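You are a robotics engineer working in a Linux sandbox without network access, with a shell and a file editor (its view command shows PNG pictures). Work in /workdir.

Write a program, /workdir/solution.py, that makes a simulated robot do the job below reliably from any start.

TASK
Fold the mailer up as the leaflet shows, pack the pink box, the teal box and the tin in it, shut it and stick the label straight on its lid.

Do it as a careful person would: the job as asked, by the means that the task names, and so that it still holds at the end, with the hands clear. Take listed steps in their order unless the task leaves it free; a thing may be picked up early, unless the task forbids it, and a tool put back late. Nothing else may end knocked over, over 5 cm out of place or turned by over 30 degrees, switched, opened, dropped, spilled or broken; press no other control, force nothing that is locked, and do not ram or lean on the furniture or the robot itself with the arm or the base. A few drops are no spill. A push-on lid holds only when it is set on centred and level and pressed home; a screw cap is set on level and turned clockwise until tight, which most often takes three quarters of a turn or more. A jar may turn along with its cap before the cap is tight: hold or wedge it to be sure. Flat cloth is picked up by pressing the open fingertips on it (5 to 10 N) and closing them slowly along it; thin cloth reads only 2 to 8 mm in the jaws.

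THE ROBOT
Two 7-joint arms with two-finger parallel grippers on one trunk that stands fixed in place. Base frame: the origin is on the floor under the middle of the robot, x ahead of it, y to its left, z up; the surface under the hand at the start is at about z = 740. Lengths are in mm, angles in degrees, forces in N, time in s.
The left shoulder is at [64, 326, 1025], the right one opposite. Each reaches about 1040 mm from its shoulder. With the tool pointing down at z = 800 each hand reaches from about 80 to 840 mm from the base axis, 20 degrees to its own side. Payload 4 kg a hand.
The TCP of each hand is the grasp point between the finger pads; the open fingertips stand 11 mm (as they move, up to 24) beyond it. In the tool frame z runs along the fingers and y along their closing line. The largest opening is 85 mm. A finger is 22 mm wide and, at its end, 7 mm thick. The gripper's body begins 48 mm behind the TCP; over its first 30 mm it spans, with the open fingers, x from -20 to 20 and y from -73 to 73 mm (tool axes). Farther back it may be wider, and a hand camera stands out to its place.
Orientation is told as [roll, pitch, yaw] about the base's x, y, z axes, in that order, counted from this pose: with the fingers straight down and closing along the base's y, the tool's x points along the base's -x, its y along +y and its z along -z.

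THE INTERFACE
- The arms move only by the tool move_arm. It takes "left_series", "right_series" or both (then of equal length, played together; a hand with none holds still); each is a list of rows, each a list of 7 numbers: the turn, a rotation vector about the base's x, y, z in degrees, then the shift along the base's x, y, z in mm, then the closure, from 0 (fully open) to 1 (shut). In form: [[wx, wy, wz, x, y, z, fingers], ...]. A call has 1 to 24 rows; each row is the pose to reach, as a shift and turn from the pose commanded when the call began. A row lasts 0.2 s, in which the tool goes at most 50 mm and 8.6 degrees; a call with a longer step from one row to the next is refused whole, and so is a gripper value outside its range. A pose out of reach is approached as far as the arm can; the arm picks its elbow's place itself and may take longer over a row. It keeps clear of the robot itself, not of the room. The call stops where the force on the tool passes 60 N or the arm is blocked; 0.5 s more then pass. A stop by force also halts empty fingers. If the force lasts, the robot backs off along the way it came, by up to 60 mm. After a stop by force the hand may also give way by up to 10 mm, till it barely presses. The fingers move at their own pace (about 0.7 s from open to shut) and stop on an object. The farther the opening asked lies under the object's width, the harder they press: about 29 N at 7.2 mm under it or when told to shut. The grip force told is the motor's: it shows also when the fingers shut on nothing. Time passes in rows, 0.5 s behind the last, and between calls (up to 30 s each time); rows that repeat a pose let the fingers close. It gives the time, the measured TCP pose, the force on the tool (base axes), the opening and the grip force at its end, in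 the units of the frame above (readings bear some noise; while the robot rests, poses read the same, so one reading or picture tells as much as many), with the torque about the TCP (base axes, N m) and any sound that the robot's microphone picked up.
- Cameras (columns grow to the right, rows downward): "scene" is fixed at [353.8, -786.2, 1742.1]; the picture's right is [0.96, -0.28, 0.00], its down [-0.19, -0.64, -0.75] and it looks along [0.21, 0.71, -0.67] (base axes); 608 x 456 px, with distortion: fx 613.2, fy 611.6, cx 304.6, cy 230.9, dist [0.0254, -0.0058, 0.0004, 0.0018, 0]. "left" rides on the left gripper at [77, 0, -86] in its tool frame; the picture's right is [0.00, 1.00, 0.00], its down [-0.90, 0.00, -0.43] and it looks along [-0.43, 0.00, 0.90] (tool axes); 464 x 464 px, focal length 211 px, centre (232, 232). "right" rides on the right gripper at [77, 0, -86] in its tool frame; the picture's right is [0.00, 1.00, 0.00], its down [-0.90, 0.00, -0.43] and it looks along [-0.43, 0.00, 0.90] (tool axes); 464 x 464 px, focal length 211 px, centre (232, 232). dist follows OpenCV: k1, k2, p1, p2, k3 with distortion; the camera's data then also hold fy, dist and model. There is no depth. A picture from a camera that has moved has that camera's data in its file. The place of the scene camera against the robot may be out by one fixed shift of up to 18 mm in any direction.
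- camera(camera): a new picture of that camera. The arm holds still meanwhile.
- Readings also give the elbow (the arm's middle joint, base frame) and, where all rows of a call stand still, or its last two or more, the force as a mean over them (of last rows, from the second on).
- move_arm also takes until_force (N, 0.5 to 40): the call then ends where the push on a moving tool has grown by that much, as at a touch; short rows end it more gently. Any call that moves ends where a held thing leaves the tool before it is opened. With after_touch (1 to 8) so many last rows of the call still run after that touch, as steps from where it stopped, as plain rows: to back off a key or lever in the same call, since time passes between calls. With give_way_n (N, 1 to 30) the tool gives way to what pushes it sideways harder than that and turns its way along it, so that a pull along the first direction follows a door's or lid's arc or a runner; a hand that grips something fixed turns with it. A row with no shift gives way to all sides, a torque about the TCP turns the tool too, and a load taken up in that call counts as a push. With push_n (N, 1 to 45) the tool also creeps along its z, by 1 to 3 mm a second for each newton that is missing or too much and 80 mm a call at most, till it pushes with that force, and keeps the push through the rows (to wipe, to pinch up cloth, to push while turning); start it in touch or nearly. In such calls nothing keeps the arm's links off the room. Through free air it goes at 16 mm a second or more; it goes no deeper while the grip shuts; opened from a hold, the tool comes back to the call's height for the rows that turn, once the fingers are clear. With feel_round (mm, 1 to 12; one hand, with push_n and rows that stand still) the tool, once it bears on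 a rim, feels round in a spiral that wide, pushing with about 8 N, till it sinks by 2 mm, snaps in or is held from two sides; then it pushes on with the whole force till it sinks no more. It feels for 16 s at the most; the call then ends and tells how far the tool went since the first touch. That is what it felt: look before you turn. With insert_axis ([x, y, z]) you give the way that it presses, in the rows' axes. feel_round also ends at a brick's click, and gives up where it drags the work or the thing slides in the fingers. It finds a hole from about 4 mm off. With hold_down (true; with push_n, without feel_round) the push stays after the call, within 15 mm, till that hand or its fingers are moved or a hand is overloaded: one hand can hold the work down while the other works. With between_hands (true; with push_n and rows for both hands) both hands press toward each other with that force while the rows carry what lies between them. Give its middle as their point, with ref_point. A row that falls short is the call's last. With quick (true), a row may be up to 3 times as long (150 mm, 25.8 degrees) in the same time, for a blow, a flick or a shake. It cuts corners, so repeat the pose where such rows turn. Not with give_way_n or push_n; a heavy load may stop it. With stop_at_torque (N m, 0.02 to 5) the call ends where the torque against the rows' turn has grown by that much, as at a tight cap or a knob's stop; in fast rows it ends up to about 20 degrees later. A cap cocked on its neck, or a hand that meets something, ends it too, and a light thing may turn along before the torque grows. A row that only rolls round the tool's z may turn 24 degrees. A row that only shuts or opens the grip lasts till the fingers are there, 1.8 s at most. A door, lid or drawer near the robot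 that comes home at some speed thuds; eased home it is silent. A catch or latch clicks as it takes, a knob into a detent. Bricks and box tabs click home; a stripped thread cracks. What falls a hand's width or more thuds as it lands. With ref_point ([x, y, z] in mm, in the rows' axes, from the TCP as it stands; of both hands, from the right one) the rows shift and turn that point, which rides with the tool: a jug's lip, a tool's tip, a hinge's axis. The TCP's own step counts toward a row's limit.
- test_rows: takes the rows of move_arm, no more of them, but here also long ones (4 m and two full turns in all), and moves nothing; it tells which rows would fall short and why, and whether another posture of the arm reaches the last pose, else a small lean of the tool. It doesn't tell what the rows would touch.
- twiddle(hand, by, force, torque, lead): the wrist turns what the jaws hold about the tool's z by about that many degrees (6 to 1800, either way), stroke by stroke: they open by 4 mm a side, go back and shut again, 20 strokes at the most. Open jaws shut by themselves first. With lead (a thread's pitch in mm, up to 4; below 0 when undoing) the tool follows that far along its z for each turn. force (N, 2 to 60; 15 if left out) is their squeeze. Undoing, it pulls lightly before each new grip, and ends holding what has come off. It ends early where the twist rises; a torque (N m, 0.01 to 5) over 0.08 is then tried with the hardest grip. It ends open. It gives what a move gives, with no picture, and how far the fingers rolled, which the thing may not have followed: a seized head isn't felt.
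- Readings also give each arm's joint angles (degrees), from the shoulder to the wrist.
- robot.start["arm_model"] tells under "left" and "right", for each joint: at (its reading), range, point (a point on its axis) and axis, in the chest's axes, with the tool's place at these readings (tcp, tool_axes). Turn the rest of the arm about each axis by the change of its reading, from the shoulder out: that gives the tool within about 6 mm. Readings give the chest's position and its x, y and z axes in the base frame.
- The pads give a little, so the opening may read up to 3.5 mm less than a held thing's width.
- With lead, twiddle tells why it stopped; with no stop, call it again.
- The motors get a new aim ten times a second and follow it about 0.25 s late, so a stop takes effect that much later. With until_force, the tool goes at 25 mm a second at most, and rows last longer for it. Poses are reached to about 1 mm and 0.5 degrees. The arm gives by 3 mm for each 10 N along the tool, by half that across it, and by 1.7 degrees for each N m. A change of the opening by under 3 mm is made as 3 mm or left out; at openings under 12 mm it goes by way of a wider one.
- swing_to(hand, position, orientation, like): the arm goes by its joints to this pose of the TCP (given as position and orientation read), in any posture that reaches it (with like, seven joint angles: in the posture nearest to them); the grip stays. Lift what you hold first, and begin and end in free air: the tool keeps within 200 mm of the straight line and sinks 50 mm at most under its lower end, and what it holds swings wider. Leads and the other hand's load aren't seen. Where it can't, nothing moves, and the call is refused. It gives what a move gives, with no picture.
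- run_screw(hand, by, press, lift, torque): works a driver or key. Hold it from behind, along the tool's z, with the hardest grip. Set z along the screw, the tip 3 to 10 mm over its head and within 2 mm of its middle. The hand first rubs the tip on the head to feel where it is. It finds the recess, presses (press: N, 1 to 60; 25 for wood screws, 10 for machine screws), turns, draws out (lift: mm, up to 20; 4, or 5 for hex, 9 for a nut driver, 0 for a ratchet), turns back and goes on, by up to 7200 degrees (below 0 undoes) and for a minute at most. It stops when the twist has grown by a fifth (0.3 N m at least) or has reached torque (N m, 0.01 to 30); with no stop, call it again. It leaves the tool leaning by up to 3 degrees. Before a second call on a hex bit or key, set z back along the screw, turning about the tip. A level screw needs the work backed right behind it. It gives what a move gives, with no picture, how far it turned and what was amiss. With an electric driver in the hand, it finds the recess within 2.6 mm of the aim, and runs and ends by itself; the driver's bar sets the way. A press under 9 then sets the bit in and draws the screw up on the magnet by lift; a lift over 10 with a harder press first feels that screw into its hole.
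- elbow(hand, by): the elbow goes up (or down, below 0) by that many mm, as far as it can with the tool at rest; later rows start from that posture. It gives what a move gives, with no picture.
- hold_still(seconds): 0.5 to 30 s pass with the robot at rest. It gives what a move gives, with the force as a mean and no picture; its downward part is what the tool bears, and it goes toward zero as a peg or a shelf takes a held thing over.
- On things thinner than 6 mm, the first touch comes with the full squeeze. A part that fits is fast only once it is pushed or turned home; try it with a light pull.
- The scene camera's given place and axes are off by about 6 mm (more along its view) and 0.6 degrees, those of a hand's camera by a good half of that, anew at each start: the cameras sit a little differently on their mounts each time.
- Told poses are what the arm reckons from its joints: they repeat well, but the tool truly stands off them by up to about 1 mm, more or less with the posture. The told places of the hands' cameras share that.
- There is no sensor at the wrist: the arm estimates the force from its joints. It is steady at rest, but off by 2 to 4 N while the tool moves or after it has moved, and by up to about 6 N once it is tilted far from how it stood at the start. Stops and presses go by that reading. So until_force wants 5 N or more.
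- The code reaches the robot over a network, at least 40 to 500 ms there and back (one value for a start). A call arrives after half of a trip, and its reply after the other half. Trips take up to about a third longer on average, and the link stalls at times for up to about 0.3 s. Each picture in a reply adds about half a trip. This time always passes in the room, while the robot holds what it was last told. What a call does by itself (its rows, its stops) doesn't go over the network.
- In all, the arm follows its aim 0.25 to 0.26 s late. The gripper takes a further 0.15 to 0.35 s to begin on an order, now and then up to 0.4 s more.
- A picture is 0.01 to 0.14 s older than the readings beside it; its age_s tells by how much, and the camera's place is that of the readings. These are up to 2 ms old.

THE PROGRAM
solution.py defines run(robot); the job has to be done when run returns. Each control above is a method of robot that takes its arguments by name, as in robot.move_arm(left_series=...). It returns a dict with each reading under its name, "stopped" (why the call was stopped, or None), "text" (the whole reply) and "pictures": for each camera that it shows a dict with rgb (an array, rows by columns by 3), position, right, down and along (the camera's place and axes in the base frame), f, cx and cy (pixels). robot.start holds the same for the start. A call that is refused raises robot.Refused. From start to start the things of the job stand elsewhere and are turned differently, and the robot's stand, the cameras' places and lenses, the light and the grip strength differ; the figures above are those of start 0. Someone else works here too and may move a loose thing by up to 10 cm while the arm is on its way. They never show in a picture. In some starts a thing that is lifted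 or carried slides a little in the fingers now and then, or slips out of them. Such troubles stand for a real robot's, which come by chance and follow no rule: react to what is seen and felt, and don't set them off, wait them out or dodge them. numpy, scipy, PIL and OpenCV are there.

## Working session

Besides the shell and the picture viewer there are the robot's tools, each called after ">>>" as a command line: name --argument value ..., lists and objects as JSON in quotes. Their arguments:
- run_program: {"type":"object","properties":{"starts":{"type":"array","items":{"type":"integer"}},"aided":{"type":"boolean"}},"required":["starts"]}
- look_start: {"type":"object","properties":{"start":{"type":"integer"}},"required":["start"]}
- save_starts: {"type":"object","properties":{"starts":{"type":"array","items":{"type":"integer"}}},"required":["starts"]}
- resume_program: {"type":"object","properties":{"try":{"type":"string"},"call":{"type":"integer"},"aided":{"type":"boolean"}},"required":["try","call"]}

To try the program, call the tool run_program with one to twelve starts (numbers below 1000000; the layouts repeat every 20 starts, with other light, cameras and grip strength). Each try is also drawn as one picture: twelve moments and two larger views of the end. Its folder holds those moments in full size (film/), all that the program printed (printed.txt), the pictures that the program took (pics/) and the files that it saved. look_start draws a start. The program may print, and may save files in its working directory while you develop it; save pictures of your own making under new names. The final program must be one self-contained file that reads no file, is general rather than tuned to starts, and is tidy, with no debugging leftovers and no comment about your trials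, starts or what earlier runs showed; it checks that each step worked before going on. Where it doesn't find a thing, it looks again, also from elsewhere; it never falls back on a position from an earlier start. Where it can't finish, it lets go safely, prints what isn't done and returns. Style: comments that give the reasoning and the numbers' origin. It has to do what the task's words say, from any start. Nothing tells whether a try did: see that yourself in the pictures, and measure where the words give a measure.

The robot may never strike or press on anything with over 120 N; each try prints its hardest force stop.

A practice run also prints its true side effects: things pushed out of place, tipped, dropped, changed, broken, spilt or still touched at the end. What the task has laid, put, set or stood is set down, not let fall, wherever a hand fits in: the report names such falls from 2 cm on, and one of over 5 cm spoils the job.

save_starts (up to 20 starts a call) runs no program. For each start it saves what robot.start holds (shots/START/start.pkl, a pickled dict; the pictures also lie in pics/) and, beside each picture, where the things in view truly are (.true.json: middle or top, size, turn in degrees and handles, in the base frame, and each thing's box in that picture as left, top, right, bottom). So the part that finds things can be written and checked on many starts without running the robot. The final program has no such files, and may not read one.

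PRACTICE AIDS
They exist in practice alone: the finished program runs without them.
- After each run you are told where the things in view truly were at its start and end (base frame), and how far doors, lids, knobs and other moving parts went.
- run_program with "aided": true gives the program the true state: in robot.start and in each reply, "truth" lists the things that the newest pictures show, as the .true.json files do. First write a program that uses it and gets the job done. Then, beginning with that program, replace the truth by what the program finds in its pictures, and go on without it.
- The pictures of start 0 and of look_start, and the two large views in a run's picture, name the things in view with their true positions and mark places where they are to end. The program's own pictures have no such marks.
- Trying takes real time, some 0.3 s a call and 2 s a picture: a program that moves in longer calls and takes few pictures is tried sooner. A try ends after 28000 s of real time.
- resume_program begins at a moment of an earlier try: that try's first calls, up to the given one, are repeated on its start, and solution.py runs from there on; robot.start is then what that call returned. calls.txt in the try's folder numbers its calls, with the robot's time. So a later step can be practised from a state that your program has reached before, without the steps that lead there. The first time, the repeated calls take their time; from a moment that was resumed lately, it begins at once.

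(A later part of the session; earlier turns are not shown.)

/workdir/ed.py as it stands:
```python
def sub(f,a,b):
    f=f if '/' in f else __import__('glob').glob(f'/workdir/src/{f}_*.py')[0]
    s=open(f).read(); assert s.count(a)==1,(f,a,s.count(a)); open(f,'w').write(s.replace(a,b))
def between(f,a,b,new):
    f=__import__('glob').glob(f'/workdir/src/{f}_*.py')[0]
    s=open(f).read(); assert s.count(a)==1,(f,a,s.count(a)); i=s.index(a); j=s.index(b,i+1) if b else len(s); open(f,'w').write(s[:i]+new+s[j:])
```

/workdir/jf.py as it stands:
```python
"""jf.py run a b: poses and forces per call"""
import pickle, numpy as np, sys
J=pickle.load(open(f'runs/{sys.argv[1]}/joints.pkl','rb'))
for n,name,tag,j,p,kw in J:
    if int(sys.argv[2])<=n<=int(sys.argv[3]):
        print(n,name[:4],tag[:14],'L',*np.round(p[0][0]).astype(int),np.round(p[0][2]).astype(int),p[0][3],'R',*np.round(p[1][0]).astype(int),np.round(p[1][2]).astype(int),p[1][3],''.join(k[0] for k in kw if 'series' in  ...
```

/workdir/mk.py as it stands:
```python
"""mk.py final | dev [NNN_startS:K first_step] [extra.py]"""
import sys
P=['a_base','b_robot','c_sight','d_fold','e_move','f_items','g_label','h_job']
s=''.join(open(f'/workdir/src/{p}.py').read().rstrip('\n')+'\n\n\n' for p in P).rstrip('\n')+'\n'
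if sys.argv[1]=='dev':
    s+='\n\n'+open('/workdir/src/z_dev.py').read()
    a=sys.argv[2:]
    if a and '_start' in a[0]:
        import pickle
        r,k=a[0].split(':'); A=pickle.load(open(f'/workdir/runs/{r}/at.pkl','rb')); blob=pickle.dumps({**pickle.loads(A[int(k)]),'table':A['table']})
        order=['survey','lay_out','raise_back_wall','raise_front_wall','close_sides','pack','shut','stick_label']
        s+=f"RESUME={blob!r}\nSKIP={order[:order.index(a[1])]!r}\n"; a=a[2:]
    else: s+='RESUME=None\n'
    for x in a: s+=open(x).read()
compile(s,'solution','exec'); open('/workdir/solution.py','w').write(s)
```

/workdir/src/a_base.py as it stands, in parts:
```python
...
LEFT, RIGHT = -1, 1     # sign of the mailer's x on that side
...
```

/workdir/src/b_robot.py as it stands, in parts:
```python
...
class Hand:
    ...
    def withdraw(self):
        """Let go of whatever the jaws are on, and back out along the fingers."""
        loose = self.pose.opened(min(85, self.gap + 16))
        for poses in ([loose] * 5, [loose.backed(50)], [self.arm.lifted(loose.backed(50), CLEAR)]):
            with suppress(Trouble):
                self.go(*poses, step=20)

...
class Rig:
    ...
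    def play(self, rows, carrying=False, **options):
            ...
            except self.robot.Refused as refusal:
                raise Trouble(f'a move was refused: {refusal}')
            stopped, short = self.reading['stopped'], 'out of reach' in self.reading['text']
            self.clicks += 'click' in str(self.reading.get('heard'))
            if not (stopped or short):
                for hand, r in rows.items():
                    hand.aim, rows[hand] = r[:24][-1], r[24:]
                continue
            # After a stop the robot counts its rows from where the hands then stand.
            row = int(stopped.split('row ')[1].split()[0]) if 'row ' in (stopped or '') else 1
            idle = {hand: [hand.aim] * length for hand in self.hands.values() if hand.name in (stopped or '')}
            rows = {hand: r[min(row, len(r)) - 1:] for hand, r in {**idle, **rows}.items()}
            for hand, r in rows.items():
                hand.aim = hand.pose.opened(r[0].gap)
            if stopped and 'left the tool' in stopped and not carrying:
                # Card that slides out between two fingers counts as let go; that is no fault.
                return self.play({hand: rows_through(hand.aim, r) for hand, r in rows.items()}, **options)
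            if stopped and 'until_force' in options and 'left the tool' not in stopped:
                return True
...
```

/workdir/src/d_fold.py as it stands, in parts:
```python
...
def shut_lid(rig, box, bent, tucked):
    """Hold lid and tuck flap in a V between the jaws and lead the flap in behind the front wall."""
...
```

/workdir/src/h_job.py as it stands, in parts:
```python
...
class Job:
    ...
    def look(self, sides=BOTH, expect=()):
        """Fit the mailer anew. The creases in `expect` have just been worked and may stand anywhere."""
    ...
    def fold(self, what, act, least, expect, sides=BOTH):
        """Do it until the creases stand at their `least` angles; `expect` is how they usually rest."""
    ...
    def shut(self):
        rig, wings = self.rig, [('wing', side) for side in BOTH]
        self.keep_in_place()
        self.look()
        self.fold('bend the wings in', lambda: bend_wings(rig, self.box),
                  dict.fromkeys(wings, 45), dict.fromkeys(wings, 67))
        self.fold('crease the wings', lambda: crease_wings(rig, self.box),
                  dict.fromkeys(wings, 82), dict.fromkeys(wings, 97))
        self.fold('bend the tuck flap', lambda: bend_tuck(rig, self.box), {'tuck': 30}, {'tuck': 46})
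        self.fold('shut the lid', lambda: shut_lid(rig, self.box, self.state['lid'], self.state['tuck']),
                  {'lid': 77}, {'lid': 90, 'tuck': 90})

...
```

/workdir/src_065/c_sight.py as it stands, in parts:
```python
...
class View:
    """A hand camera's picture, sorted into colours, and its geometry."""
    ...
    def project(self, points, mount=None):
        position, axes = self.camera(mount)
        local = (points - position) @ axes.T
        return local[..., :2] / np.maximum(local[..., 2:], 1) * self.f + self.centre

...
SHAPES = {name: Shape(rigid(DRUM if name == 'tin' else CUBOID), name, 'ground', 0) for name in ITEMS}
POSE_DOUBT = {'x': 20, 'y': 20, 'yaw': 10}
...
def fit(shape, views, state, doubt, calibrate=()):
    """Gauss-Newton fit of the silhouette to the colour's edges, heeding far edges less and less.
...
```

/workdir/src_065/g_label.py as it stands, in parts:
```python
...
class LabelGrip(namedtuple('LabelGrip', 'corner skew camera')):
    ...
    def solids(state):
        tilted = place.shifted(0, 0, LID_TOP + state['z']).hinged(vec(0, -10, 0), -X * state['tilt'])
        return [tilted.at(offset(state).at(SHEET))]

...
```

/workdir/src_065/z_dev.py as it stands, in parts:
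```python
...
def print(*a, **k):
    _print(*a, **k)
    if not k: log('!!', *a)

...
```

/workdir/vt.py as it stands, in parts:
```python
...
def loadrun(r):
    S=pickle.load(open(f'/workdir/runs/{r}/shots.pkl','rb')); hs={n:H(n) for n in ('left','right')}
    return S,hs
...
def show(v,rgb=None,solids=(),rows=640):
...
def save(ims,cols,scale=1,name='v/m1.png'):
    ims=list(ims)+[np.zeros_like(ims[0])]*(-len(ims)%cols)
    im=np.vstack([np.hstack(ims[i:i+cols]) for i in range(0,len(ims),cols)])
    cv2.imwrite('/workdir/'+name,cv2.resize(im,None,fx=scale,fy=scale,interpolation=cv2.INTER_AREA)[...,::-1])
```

>>> resume_program --try "065_start8" --call 315 --aided true

```text
start 8: the program ran to its end; ended at 988 s after 49 calls; force stops 0; side effects: none; picture: runs/068_start8/film.png
truly, at the start (base frame, mm): mailer middle [496.0, -62.0, 741.0], turned 39.0 degrees; pink box middle [512.0, 279.0, 752.0], turned -24.0 degrees; mailer inside top [494.0, -59.0, 743.0], turned 39.0 degrees; teal box middle [751.0, 175.0, 752.0], turned -126.0 degrees; tin middle [521.0, 351.0, 750.0], turned 175.0 degrees; label middle [625.0, -394.0, 816.0], turned -59.0 degrees; mailer left front ear middle [454.0, -188.0, 741.0], turned to -0.0 degrees (shut 90.0, open 0.0); mailer front wall middle [542.0, -120.0, 741.0], turned to 0.0 degrees (shut 90.0, open 0.0); mailer left outer wall middle [404.0, -135.0, 741.0], turned to -0.0 degrees (shut 90.0, open 0.0); mailer left wall top middle [382.0, -153.0, 741.0], turned to -0.0 degrees (shut 90.0, open 0.0); mailer left inner wall middle [361.0, -170.0, 741.0], turned to -0.0 degrees (shut 90.0, open 0.0); label feeder middle [670.0, -367.0, 777.0], turned -59.0 degrees; mailer left back ear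 middle [364.0, -74.0, 741.0], turned to 0.0 degrees (shut 90.0, open 0.0); mailer right lid wing middle [482.0, 115.0, 741.0], turned to 0.0 degrees (shut 90.0, open 0.0); mailer right front ear middle [628.0, -49.0, 741.0], turned to -0.0 degrees (shut 90.0, open 0.0); mailer back wall middle [450.0, -4.0, 741.0], turned to -0.0 degrees (shut 90.0, open 0.0)
truly, at the end (base frame, mm): label middle [625.0, -394.0, 816.0], turned -59.0 degrees; mailer left wall top middle [608.0, 107.0, 791.0], turned to 89.6 degrees (shut 90.0, open 0.0); mailer right wall top middle [630.0, -72.0, 791.0], turned to 90.1 degrees (shut 90.0, open 0.0); mailer left lid wing middle [610.0, 96.0, 772.0], turned to 98.1 degrees (shut 90.0, open 0.0); mailer right lid wing middle [629.0, -62.0, 772.0], turned to 98.3 degrees (shut 90.0, open 0.0); mailer left outer wall middle [607.0, 110.0, 766.0], turned to 89.4 degrees (shut 90.0, open 0.0); mailer left inner wall middle [608.0, 103.0, 767.0], turned to 89.5 degrees (shut 90.0, open 0.0); mailer right outer wall middle [630.0, -76.0, 766.0], turned to 89.4 degrees (shut 90.0, open 0.0); mailer right inner wall middle [629.0, -69.0, 767.0], turned to 89.1 degrees (shut 90.0, open 0.0); mailer lid middle [620.0, 17.0, 789.0], turned to 91.4 degrees (shut 90.0, open 0.0); mailer tuck flap middle [573.0, 11.0, 766.0], turned to 88.1 degrees (shut 90.0, open 0.0); mailer front wall middle [570.0, 11.0, 766.0], turned to 89.9 degrees (shut 90.0, open 0.0); mailer back wall middle [668.0, 23.0, 766.0], turned to 90.6 degrees (shut 90.0, open 0.0); label feeder middle [670.0, -367.0, 777.0], turned -59.0 degrees; leaflet middle [897.0, -109.0, 873.0], turned -90.0 degrees; rose gold name plate middle [633.0, 462.0, 760.0], turned -90.0 degrees
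truly, parts that move: mailer left front ear turns from 90 (shut) to 0 (open) degrees: -0 at the start, -0 to -0 on the way, -0 at the end; mailer front wall turns from 90 (shut) to 0 (open) degrees: 0 at the start, 0 to 90.8 on the way, 89.9 at the end; mailer left outer wall turns from 90 (shut) to 0 (open) degrees: -0 at the start, -0 to 90.5 on the way, 89.4 at the end; mailer left wall top turns from 90 (shut) to 0 (open) degrees: -0 at the start, -0 to 90 on the way, 89.6 at the end; mailer left inner wall turns from 90 (shut) to 0 (open) degrees: -0 at the start, -0 to 89.6 on the way, 89.5 at the end; mailer left back ear turns from 90 (shut) to 0 (open) degrees: 0 at the start, 0 to 0 on the way, 0 at the end; mailer right lid wing turns from 90 (shut) to 0 (open) degrees: 0 at the start, 0 to 98.4 on the way, 98.3 at the end; mailer right front ear turns from 90 (shut) to 0 (open) degrees: -0 at the start, -0 to 89.4 on the way, 89.4 at the end
```

```bash
cd /workdir && cut -c1-200 runs/068_start8/log.txt | head -24; python3 jf.py 068_start8 20 36
```

```text
  look #6 t=883 q=0.88 607,28,-88 err -0.2,0.5,0.8  l=47(50) tf=53(51) llw=113(98)
L [-4.2 -0.4 20.3] [602.7 132.8 803.6]
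   swing right #10
   stop #12 stopped in row 1 (right hand): the force on the tool changed by as much as was asked; the commanded pose now lies on the row's line, as far along as the tool got []
touch True stopped in row 1 (right hand): the force on the tool changed by as much as was asked; the commanded pose now lies on the row's line, as far along as the tool got
L [ 1.6 -2.8  4.8] [604.2 132.1 804.4]
L [ 1.6 -2.8  4.8] [604.2 132.1 804.4]
  look #19 t=917 q=0.74 610,26,-88 err 1.7,0.1,-0.3  l=44(49) tf=53(51) llw=113(98)
shut the lid #19
  look #33 t=953 q=0.90 629,22,-79 err 1.1,0.7,0.2  l=47(51) tf=53(51) llw=113(98)
shut the lid #33
   stop #39 stopped in row 3 (right hand): the held thing left the tool; the commanded pose is now the measured one []
   stop #45 stopped in row 3 (left hand): the held thing left the tool; the commanded pose is now the measured one []
  look #49 t=987 q=0.69 619,17,-83 err 0.8,0.9,-0.1  l=80(91) tf=95(88) llw=113(98)
end 49 986.7
20 move shut the lid L 610 130 826 [-1  0 -2] 66.1 R 562 -101 994 [-1  0 -1] 60.5 l 8
21 move shut the lid L 611 130 806 [-1 -3  4] 66.1 R 562 -101 994 [-1  0 -1] 60.5 l 8
22 move shut the lid L 611 130 805 [-1 -3  4] 66.1 R 587 3 917 [0 0 1] 85.0 r 18
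23 move shut the lid L 612 130 805 [ 0 -2  2] 66.5 R 595 1 854 [-3 -1  1] 47.9 r 24
24 move shut the lid L 611 130 805 [ 0 -2  2] 66.5 R 593 0 861 [-2 -3  2] 24.5 r 5
25 move shut the lid L 611 130 805 [ 1 -2  2] 66.5 R 572 -2 818 [-3 -2  1] 24.5 r 8
26 move shut the lid L 611 130 805 [ 0 -2  2] 66.5 R 568 0 826 [ 0 -1  3] 45.8 r 6
27 move shut the lid L 611 130 805 [ 0 -2  2] 66.5 R 567 0 820 [-1  1  2] 45.8 r 24
28 move shut the lid L 611 130 805 [ 0 -2  2] 66.5 R 567 0 822 [0 0 1] 45.8 r 1
29 move shut the lid L 611 130 805 [ 0 -2  2] 66.5 R 566 1 900 [-1  0  0] 45.8 r 2
30 move shut the lid L 609 161 908 [-2 -3  0] 66.1 R 566 0 899 [-1  0  0] 45.8 l 3
31 move shut the lid L 569 156 1007 [-3 -1  0] 59.8 R 567 -104 995 [-1 -1  0] 59.8 lr 5
34 move shut the lid L 612 125 825 [ 0 -2 -1] 66.1 R 567 -104 994 [ 0 -1  0] 59.8 l 9
35 move shut the lid L 612 124 806 [-1 -2  6] 66.1 R 567 -104 994 [ 0 -1  0] 59.8 l 8
36 move shut the lid L 612 124 806 [-2 -2  6] 66.1 R 608 -4 913 [1 0 1] 85.0 r 6
```

```bash
cd /workdir && python3 jf.py 068_start8 7 18;  python3 jf.py 068_start8 37 46; cat fake2.py | head -60
```

```text
7 move start L 602 134 814 [ 0 -2  1] 66.5 R 563 -100 994 [ 1  0 -1] 60.5 l 8
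8 move start L 603 133 804 [-4  0 20] 68.9 R 562 -101 995 [ 0  0 -1] 60.5 l 8
9 move start L 603 133 804 [-4  0 20] 68.9 R 562 -101 1040 [0 0 0] 60.5 r 1
10 swin start L 603 132 804 [-4 -1 20] 68.9 R 438 -280 1070 [0 0 0] 60.5  0
11 move start L 603 132 804 [-3 -1 20] 68.9 R 617 -172 772 [-2 -1  1] 0.0 r 10
12 move start L 604 132 805 [-2 -1  8] 64.8 R 617 -172 764 [ 0 -1  1] 0.0 r 1
13 hold start L 604 132 804 [ 2 -3  5] 66.1 R 617 -172 764 [0 0 1] 0.0  0
14 move start L 604 132 804 [ 2 -3  5] 66.1 R 616 -171 871 [-1 -1  1] 0.0 r 3
15 move start L 604 132 804 [ 2 -3  5] 66.1 R 616 -171 871 [ 0 -1  1] 0.0 l 1
16 move start L 602 163 908 [ 1 -3 -1] 66.1 R 616 -171 871 [-1 -1  1] 0.0 l 3
17 move start L 564 158 1007 [ 1 -2  0] 59.8 R 562 -101 995 [-1  0  0] 60.5 lr 9
37 move shut the lid L 612 125 805 [ 0 -2  5] 66.5 R 616 -6 851 [-1 -2  1] 47.9 r 24
38 move shut the lid L 611 125 805 [-1 -1  5] 66.5 R 614 -5 858 [ 0  0 -1] 23.4 r 5
39 move shut the lid L 611 125 805 [ 0 -1  3] 66.1 R 606 -7 846 [0 0 0] 24.1 r 8
40 move shut the lid L 610 123 803 [-6 -2 19] 68.9 R 594 -10 821 [-4 -2  2] 24.1 lr 6
41 move shut the lid L 610 123 803 [-6 -2 19] 68.9 R 591 -11 828 [0 1 2] 46.5 r 6
42 move shut the lid L 610 124 802 [-5 -2 18] 69.3 R 590 -11 821 [-1  0  1] 45.8 r 24
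43 move shut the lid L 610 124 802 [-5 -2 18] 69.3 R 591 -12 823 [0 0 0] 45.8 r 1
44 move shut the lid L 610 124 802 [-5 -2 18] 69.3 R 589 -12 900 [-1 -1  0] 45.8 r 2
45 move shut the lid L 607 140 855 [ 0 -4 -2] 66.1 R 589 -12 900 [ 0 -1  1] 45.8 l 3
46 move shut the lid L 604 156 896 [-1 -3 -2] 66.1 R 589 -12 900 [-1  0  1] 45.8 l 1
"""Kinematic stand-in for the robot: checks row limits and reach only."""
import pickle, numpy as np
from scipy.spatial.transform import Rotation as Rot
def loadsrc(*parts):
    g={}; exec(compile(''.join(open(f'/workdir/src/{p}.py').read() for p in parts),'src','exec'),g); return g
class Refused(Exception): pass
class Fake:
    Refused=Refused
    def __init__(s,g,start=18,q=None):
        s.g_=g; s.start=pickle.load(open(f'/workdir/shots/{start}/start.pkl','rb')); s.A={h:g['Arm'](s.start,h) for h in ('left','right')}
        s.q={h:np.array(s.start[h+'_joint angles'],float) for h in s.A}; s.gap={h:85 for h in s.A}; s.t=0; s.calls=0; s.log=[]; s.swings=[]; s.tag=''
        if q: s.q.update({h:np.array(v,float) for h,v in q.items()})
        s.P={h:s.A[h].forward(s.q[h])[:2] for h in s.A}; s.start={**s.start,**s.rep()}
    def rep(s,text=''):
        d={'t':s.t,'heard':'click','stopped':None,'text':text,'truth':[],'pictures':{}}
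        for h in s.A:
            p,R=s.P[h]; d.update({h+'_position':p.tolist(),h+'_orientation':Rot.from_matrix(R@s.g_['TOOL_DOWN']).as_euler('xyz',degrees=True).tolist(),h+'_contact_force':[0,0,0],h+'_finger_gap':s.gap[h],h+'_grasp_force':0,h+'_joint angles':s.q[h].tolist()})
        s.calls+=1; return d
    def move_arm(s,left_series=None,right_series=None,**kw):
        txt=''
        for h,rows in (('left',left_series),('right',right_series)):
            if not rows: continue
            assert len(rows)<=24; p0,R0=s.P[h]; pp,Rp=p0,R0; A=s.A[h]
            for i,r in enumerate(rows):
                p=p0+r[3:6]; R=Rot.from_rotvec(np.radians(r[:3])).as_matrix()@R0
                rv=Rot.from_matrix(R@Rp.T).as_rotvec(degrees=True); roll=np.linalg.norm(np.cross(rv,Rp[:,2]))<0.05 and np.linalg.norm(p-pp)<0.05
                assert np.linalg.norm(p-pp)<=50 and np.linalg.norm(rv)<=(24 if roll else 8.6) and 0<=r[6]<=1,'row too long'
                q=A.solve(s.q[h],s.g_['Pose'](p,R,0),25); pp,Rp=p,R
                m=-99 if q is None else min((q-A.low).min(),(A.high-q).min())
                if q is not None: s.q[h]=q
                s.log.append((s.tag,h,p,R,85*(1-r[6]),s.q[h],m))
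            s.P[h]=(p,R); s.gap[h]=85*(1-r[6])
        s.t+=0.2*len(left_series or right_series)+0.9; return s.rep(txt)
    def swing_to(s,hand,position,orientation,like=None):
        R=Rot.from_euler('xyz',orientation,degrees=True).as_matrix()@s.g_['TOOL_DOWN']; s.swings.append((s.tag,hand[0],s.q[hand].round().astype(int).tolist(),np.round(like).astype(int).tolist()))
        s.q[hand]=s.A[hand].solve(np.array(like),s.g_['Pose'](np.array(position),R,0),40)
        s.P[hand]=(np.array(position),R); s.t+=7; return s.rep()
    def hold_still(s,seconds): s.t+=seconds; return s.rep()
    def camera(s,camera): s.t+=0.5; return {'pictures':{camera:None},'truth':[]}
```

```bash
cd /workdir && python3 - <<'E'
from ed import *
sub('b','''            # After a stop the robot counts its rows from where the hands then stand.
''','''            # After a stop the rows count from where the hands then stand, the idle one too.
''')
sub('b',"for hand in self.hands.values() if hand.name in (stopped or '')}","for hand in self.hands.values() if stopped}")
sub('h',"{'lid': 77}","{'lid': 72}")
E
cat > x_shut.py <<'E'
def EXPERIMENT(job):
    rig=job.rig; L,R=rig.hands[LEFT],rig.hands[RIGHT]
    L.withdraw(); job.look(expect={'lid':50,'tuck':50})
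    job.fold('shut the lid', lambda: shut_lid(rig, job.box, job.state['lid'], job.state['tuck']), {'lid': 72}, {'lid': 90, 'tuck': 90})
E
python3 mk.py dev 065_start8:315 shut x_shut.py
python3 - <<'E'
from vt import *
ims=[]
for s,tag in ((8,'pack the teal'),(9,'pack the teal'),(14,'pack the teal')):
    S,hs=loadrun(f'065_start{s}')
    for x in [x for x in S if x['tag'].startswith(tag)][:2]:
        v=View(x['pic'],hs['left']); t=x['truth']['teal box']; c=np.clip(v.project(np.array(t['centre'])),50,870)
        st={'x':t['centre'][0],'y':t['centre'][1],'yaw':t['yaw'],'z':t['centre'][2]-752}
        st,q=fit(SHAPES['teal box'],[v],st,POSE_DOUBT); print(round(q,2),end=' ')
        so=[SHAPES['teal box'].solids(st)]
        for im in (show(v,x['pic']['rgb'],so,928),show(v,None,so,928)):
            ims.append(cv2.resize(cv2.getRectSubPix(im,(100,100),tuple(c.tolist())),None,fx=2,fy=2,interpolation=cv2.INTER_NEAREST))
save(ims,6)
E
```

```text
0.65 0.18 0.6 0.18 0.65 0.25 
```

>>> resume_program --try "065_start8" --call 315 --aided true

```text
start 8: the program ran to its end; ended at 924 s after 23 calls; force stops 0; side effects: none; picture: runs/069_start8/film.png
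truly, at the start (base frame, mm): mailer middle [496.0, -62.0, 741.0], turned 39.0 degrees; pink box middle [512.0, 279.0, 752.0], turned -24.0 degrees; mailer inside top [494.0, -59.0, 743.0], turned 39.0 degrees; teal box middle [751.0, 175.0, 752.0], turned -126.0 degrees; tin middle [521.0, 351.0, 750.0], turned 175.0 degrees; label middle [625.0, -394.0, 816.0], turned -59.0 degrees; mailer left front ear middle [454.0, -188.0, 741.0], turned to -0.0 degrees (shut 90.0, open 0.0); mailer front wall middle [542.0, -120.0, 741.0], turned to 0.0 degrees (shut 90.0, open 0.0); mailer left outer wall middle [404.0, -135.0, 741.0], turned to -0.0 degrees (shut 90.0, open 0.0); mailer left wall top middle [382.0, -153.0, 741.0], turned to -0.0 degrees (shut 90.0, open 0.0); mailer left inner wall middle [361.0, -170.0, 741.0], turned to -0.0 degrees (shut 90.0, open 0.0); label feeder middle [670.0, -367.0, 777.0], turned -59.0 degrees; mailer left back ear middle [364.0, -74.0, 741.0], turned to 0.0 degrees (shut 90.0, open 0.0); mailer right lid wing middle [482.0, 115.0, 741.0], turned to 0.0 degrees (shut 90.0, open 0.0); mailer right front ear middle [628.0, -49.0, 741.0], turned to -0.0 degrees (shut 90.0, open 0.0); mailer back wall middle [450.0, -4.0, 741.0], turned to -0.0 degrees (shut 90.0, open 0.0)
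truly, at the end (base frame, mm): label middle [625.0, -394.0, 816.0], turned -59.0 degrees; mailer right wall top middle [586.0, -66.0, 791.0], turned to 90.0 degrees (shut 90.0, open 0.0); mailer left wall top middle [615.0, 112.0, 791.0], turned to 89.9 degrees (shut 90.0, open 0.0); mailer right lid wing middle [589.0, -56.0, 771.0], turned to 98.4 degrees (shut 90.0, open 0.0); mailer right outer wall middle [586.0, -69.0, 766.0], turned to 89.4 degrees (shut 90.0, open 0.0); mailer right inner wall middle [587.0, -62.0, 767.0], turned to 89.1 degrees (shut 90.0, open 0.0); mailer left lid wing middle [614.0, 101.0, 771.0], turned to 98.1 degrees (shut 90.0, open 0.0); mailer left outer wall middle [616.0, 115.0, 766.0], turned to 89.4 degrees (shut 90.0, open 0.0); mailer left inner wall middle [615.0, 108.0, 767.0], turned to 89.2 degrees (shut 90.0, open 0.0); mailer lid middle [601.0, 23.0, 788.0], turned to 91.4 degrees (shut 90.0, open 0.0); mailer front wall middle [552.0, 31.0, 766.0], turned to 89.4 degrees (shut 90.0, open 0.0); mailer back wall middle [649.0, 15.0, 766.0], turned to 91.1 degrees (shut 90.0, open 0.0); label feeder middle [670.0, -367.0, 777.0], turned -59.0 degrees; leaflet middle [897.0, -109.0, 873.0], turned -90.0 degrees; rose gold name plate middle [633.0, 462.0, 760.0], turned -90.0 degrees; white gold name plate middle [633.0, 510.0, 760.0], turned -90.0 degrees
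truly, parts that move: mailer left front ear turns from 90 (shut) to 0 (open) degrees: -0 at the start, -0 to -0 on the way, -0 at the end; mailer front wall turns from 90 (shut) to 0 (open) degrees: 0 at the start, 0 to 90.7 on the way, 89.4 at the end; mailer left outer wall turns from 90 (shut) to 0 (open) degrees: -0 at the start, -0 to 90.5 on the way, 89.4 at the end; mailer left wall top turns from 90 (shut) to 0 (open) degrees: -0 at the start, -0 to 90 on the way, 89.9 at the end; mailer left inner wall turns from 90 (shut) to 0 (open) degrees: -0 at the start, -0 to 89.2 on the way, 89.2 at the end; mailer left back ear turns from 90 (shut) to 0 (open) degrees: 0 at the start, 0 to 0 on the way, 0 at the end; mailer right lid wing turns from 90 (shut) to 0 (open) degrees: 0 at the start, 0 to 98.4 on the way, 98.4 at the end; mailer right front ear turns from 90 (shut) to 0 (open) degrees: -0 at the start, -0 to 89.4 on the way, 89.4 at the end
```

```bash
cd /workdir && cut -c1-200 runs/069_start8/log.txt | head -24; python3 jf.py 069_start8 8 20
```

```text
  look #6 t=882 q=0.88 607,28,-88 err -0.0,0.4,0.9  l=47(50) tf=53(51) llw=113(98)
shut the lid #6
   stop #11 stopped in row 4 (left hand): the held thing left the tool; the commanded pose is now the measured one []
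   stop #14 stopped in row 8 (right hand): the held thing left the tool; the commanded pose is now the measured one []
  look #23 t=923 q=0.85 601,23,-99 err -0.9,0.6,0.1  l=88(91) tf=86(88) llw=113(98)
end 23 923.2
8 move shut the lid L 603 133 804 [-4 -1 20] 68.9 R 562 -101 995 [0 0 1] 60.5 l 8
9 move shut the lid L 603 133 804 [-4 -1 19] 68.9 R 581 4 914 [ 0 -1  0] 85.0 r 6
10 move shut the lid L 602 133 802 [-4 -1 17] 68.9 R 589 1 852 [ 1 -1  0] 49.7 r 24
11 move shut the lid L 602 135 803 [ 2 -3  2] 67.2 R 587 2 857 [-1 -2  0] 28.7 r 5
12 move shut the lid L 601 132 792 [-2  0  4] 69.3 R 588 2 859 [ 0 -2  0] 25.2 lr 24
13 move shut the lid L 601 132 792 [-2  0  4] 69.3 R 588 2 859 [ 0 -2  0] 25.2 lr 2
14 move shut the lid L 603 133 793 [ 1 -2  1] 68.9 R 568 1 821 [-1 -1  1] 25.2 r 8
15 move shut the lid L 602 132 792 [ 0 -2  2] 69.3 R 568 1 820 [-3 -2  3] 25.2 lr 1
16 move shut the lid L 602 132 792 [ 1 -2  2] 68.9 R 564 1 828 [ 0 -1  3] 45.8 r 6
17 move shut the lid L 602 132 792 [ 1 -2  2] 69.3 R 562 1 820 [-1  0  0] 45.5 r 24
18 move shut the lid L 602 132 792 [ 1 -2  2] 69.3 R 563 1 823 [0 0 0] 45.5 r 1
19 move shut the lid L 602 132 792 [ 0 -2  3] 69.3 R 562 0 898 [0 0 0] 45.5 r 2
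20 move shut the lid L 599 162 895 [ 0 -4  0] 66.1 R 562 0 898 [0 0 0] 45.5 l 3
```

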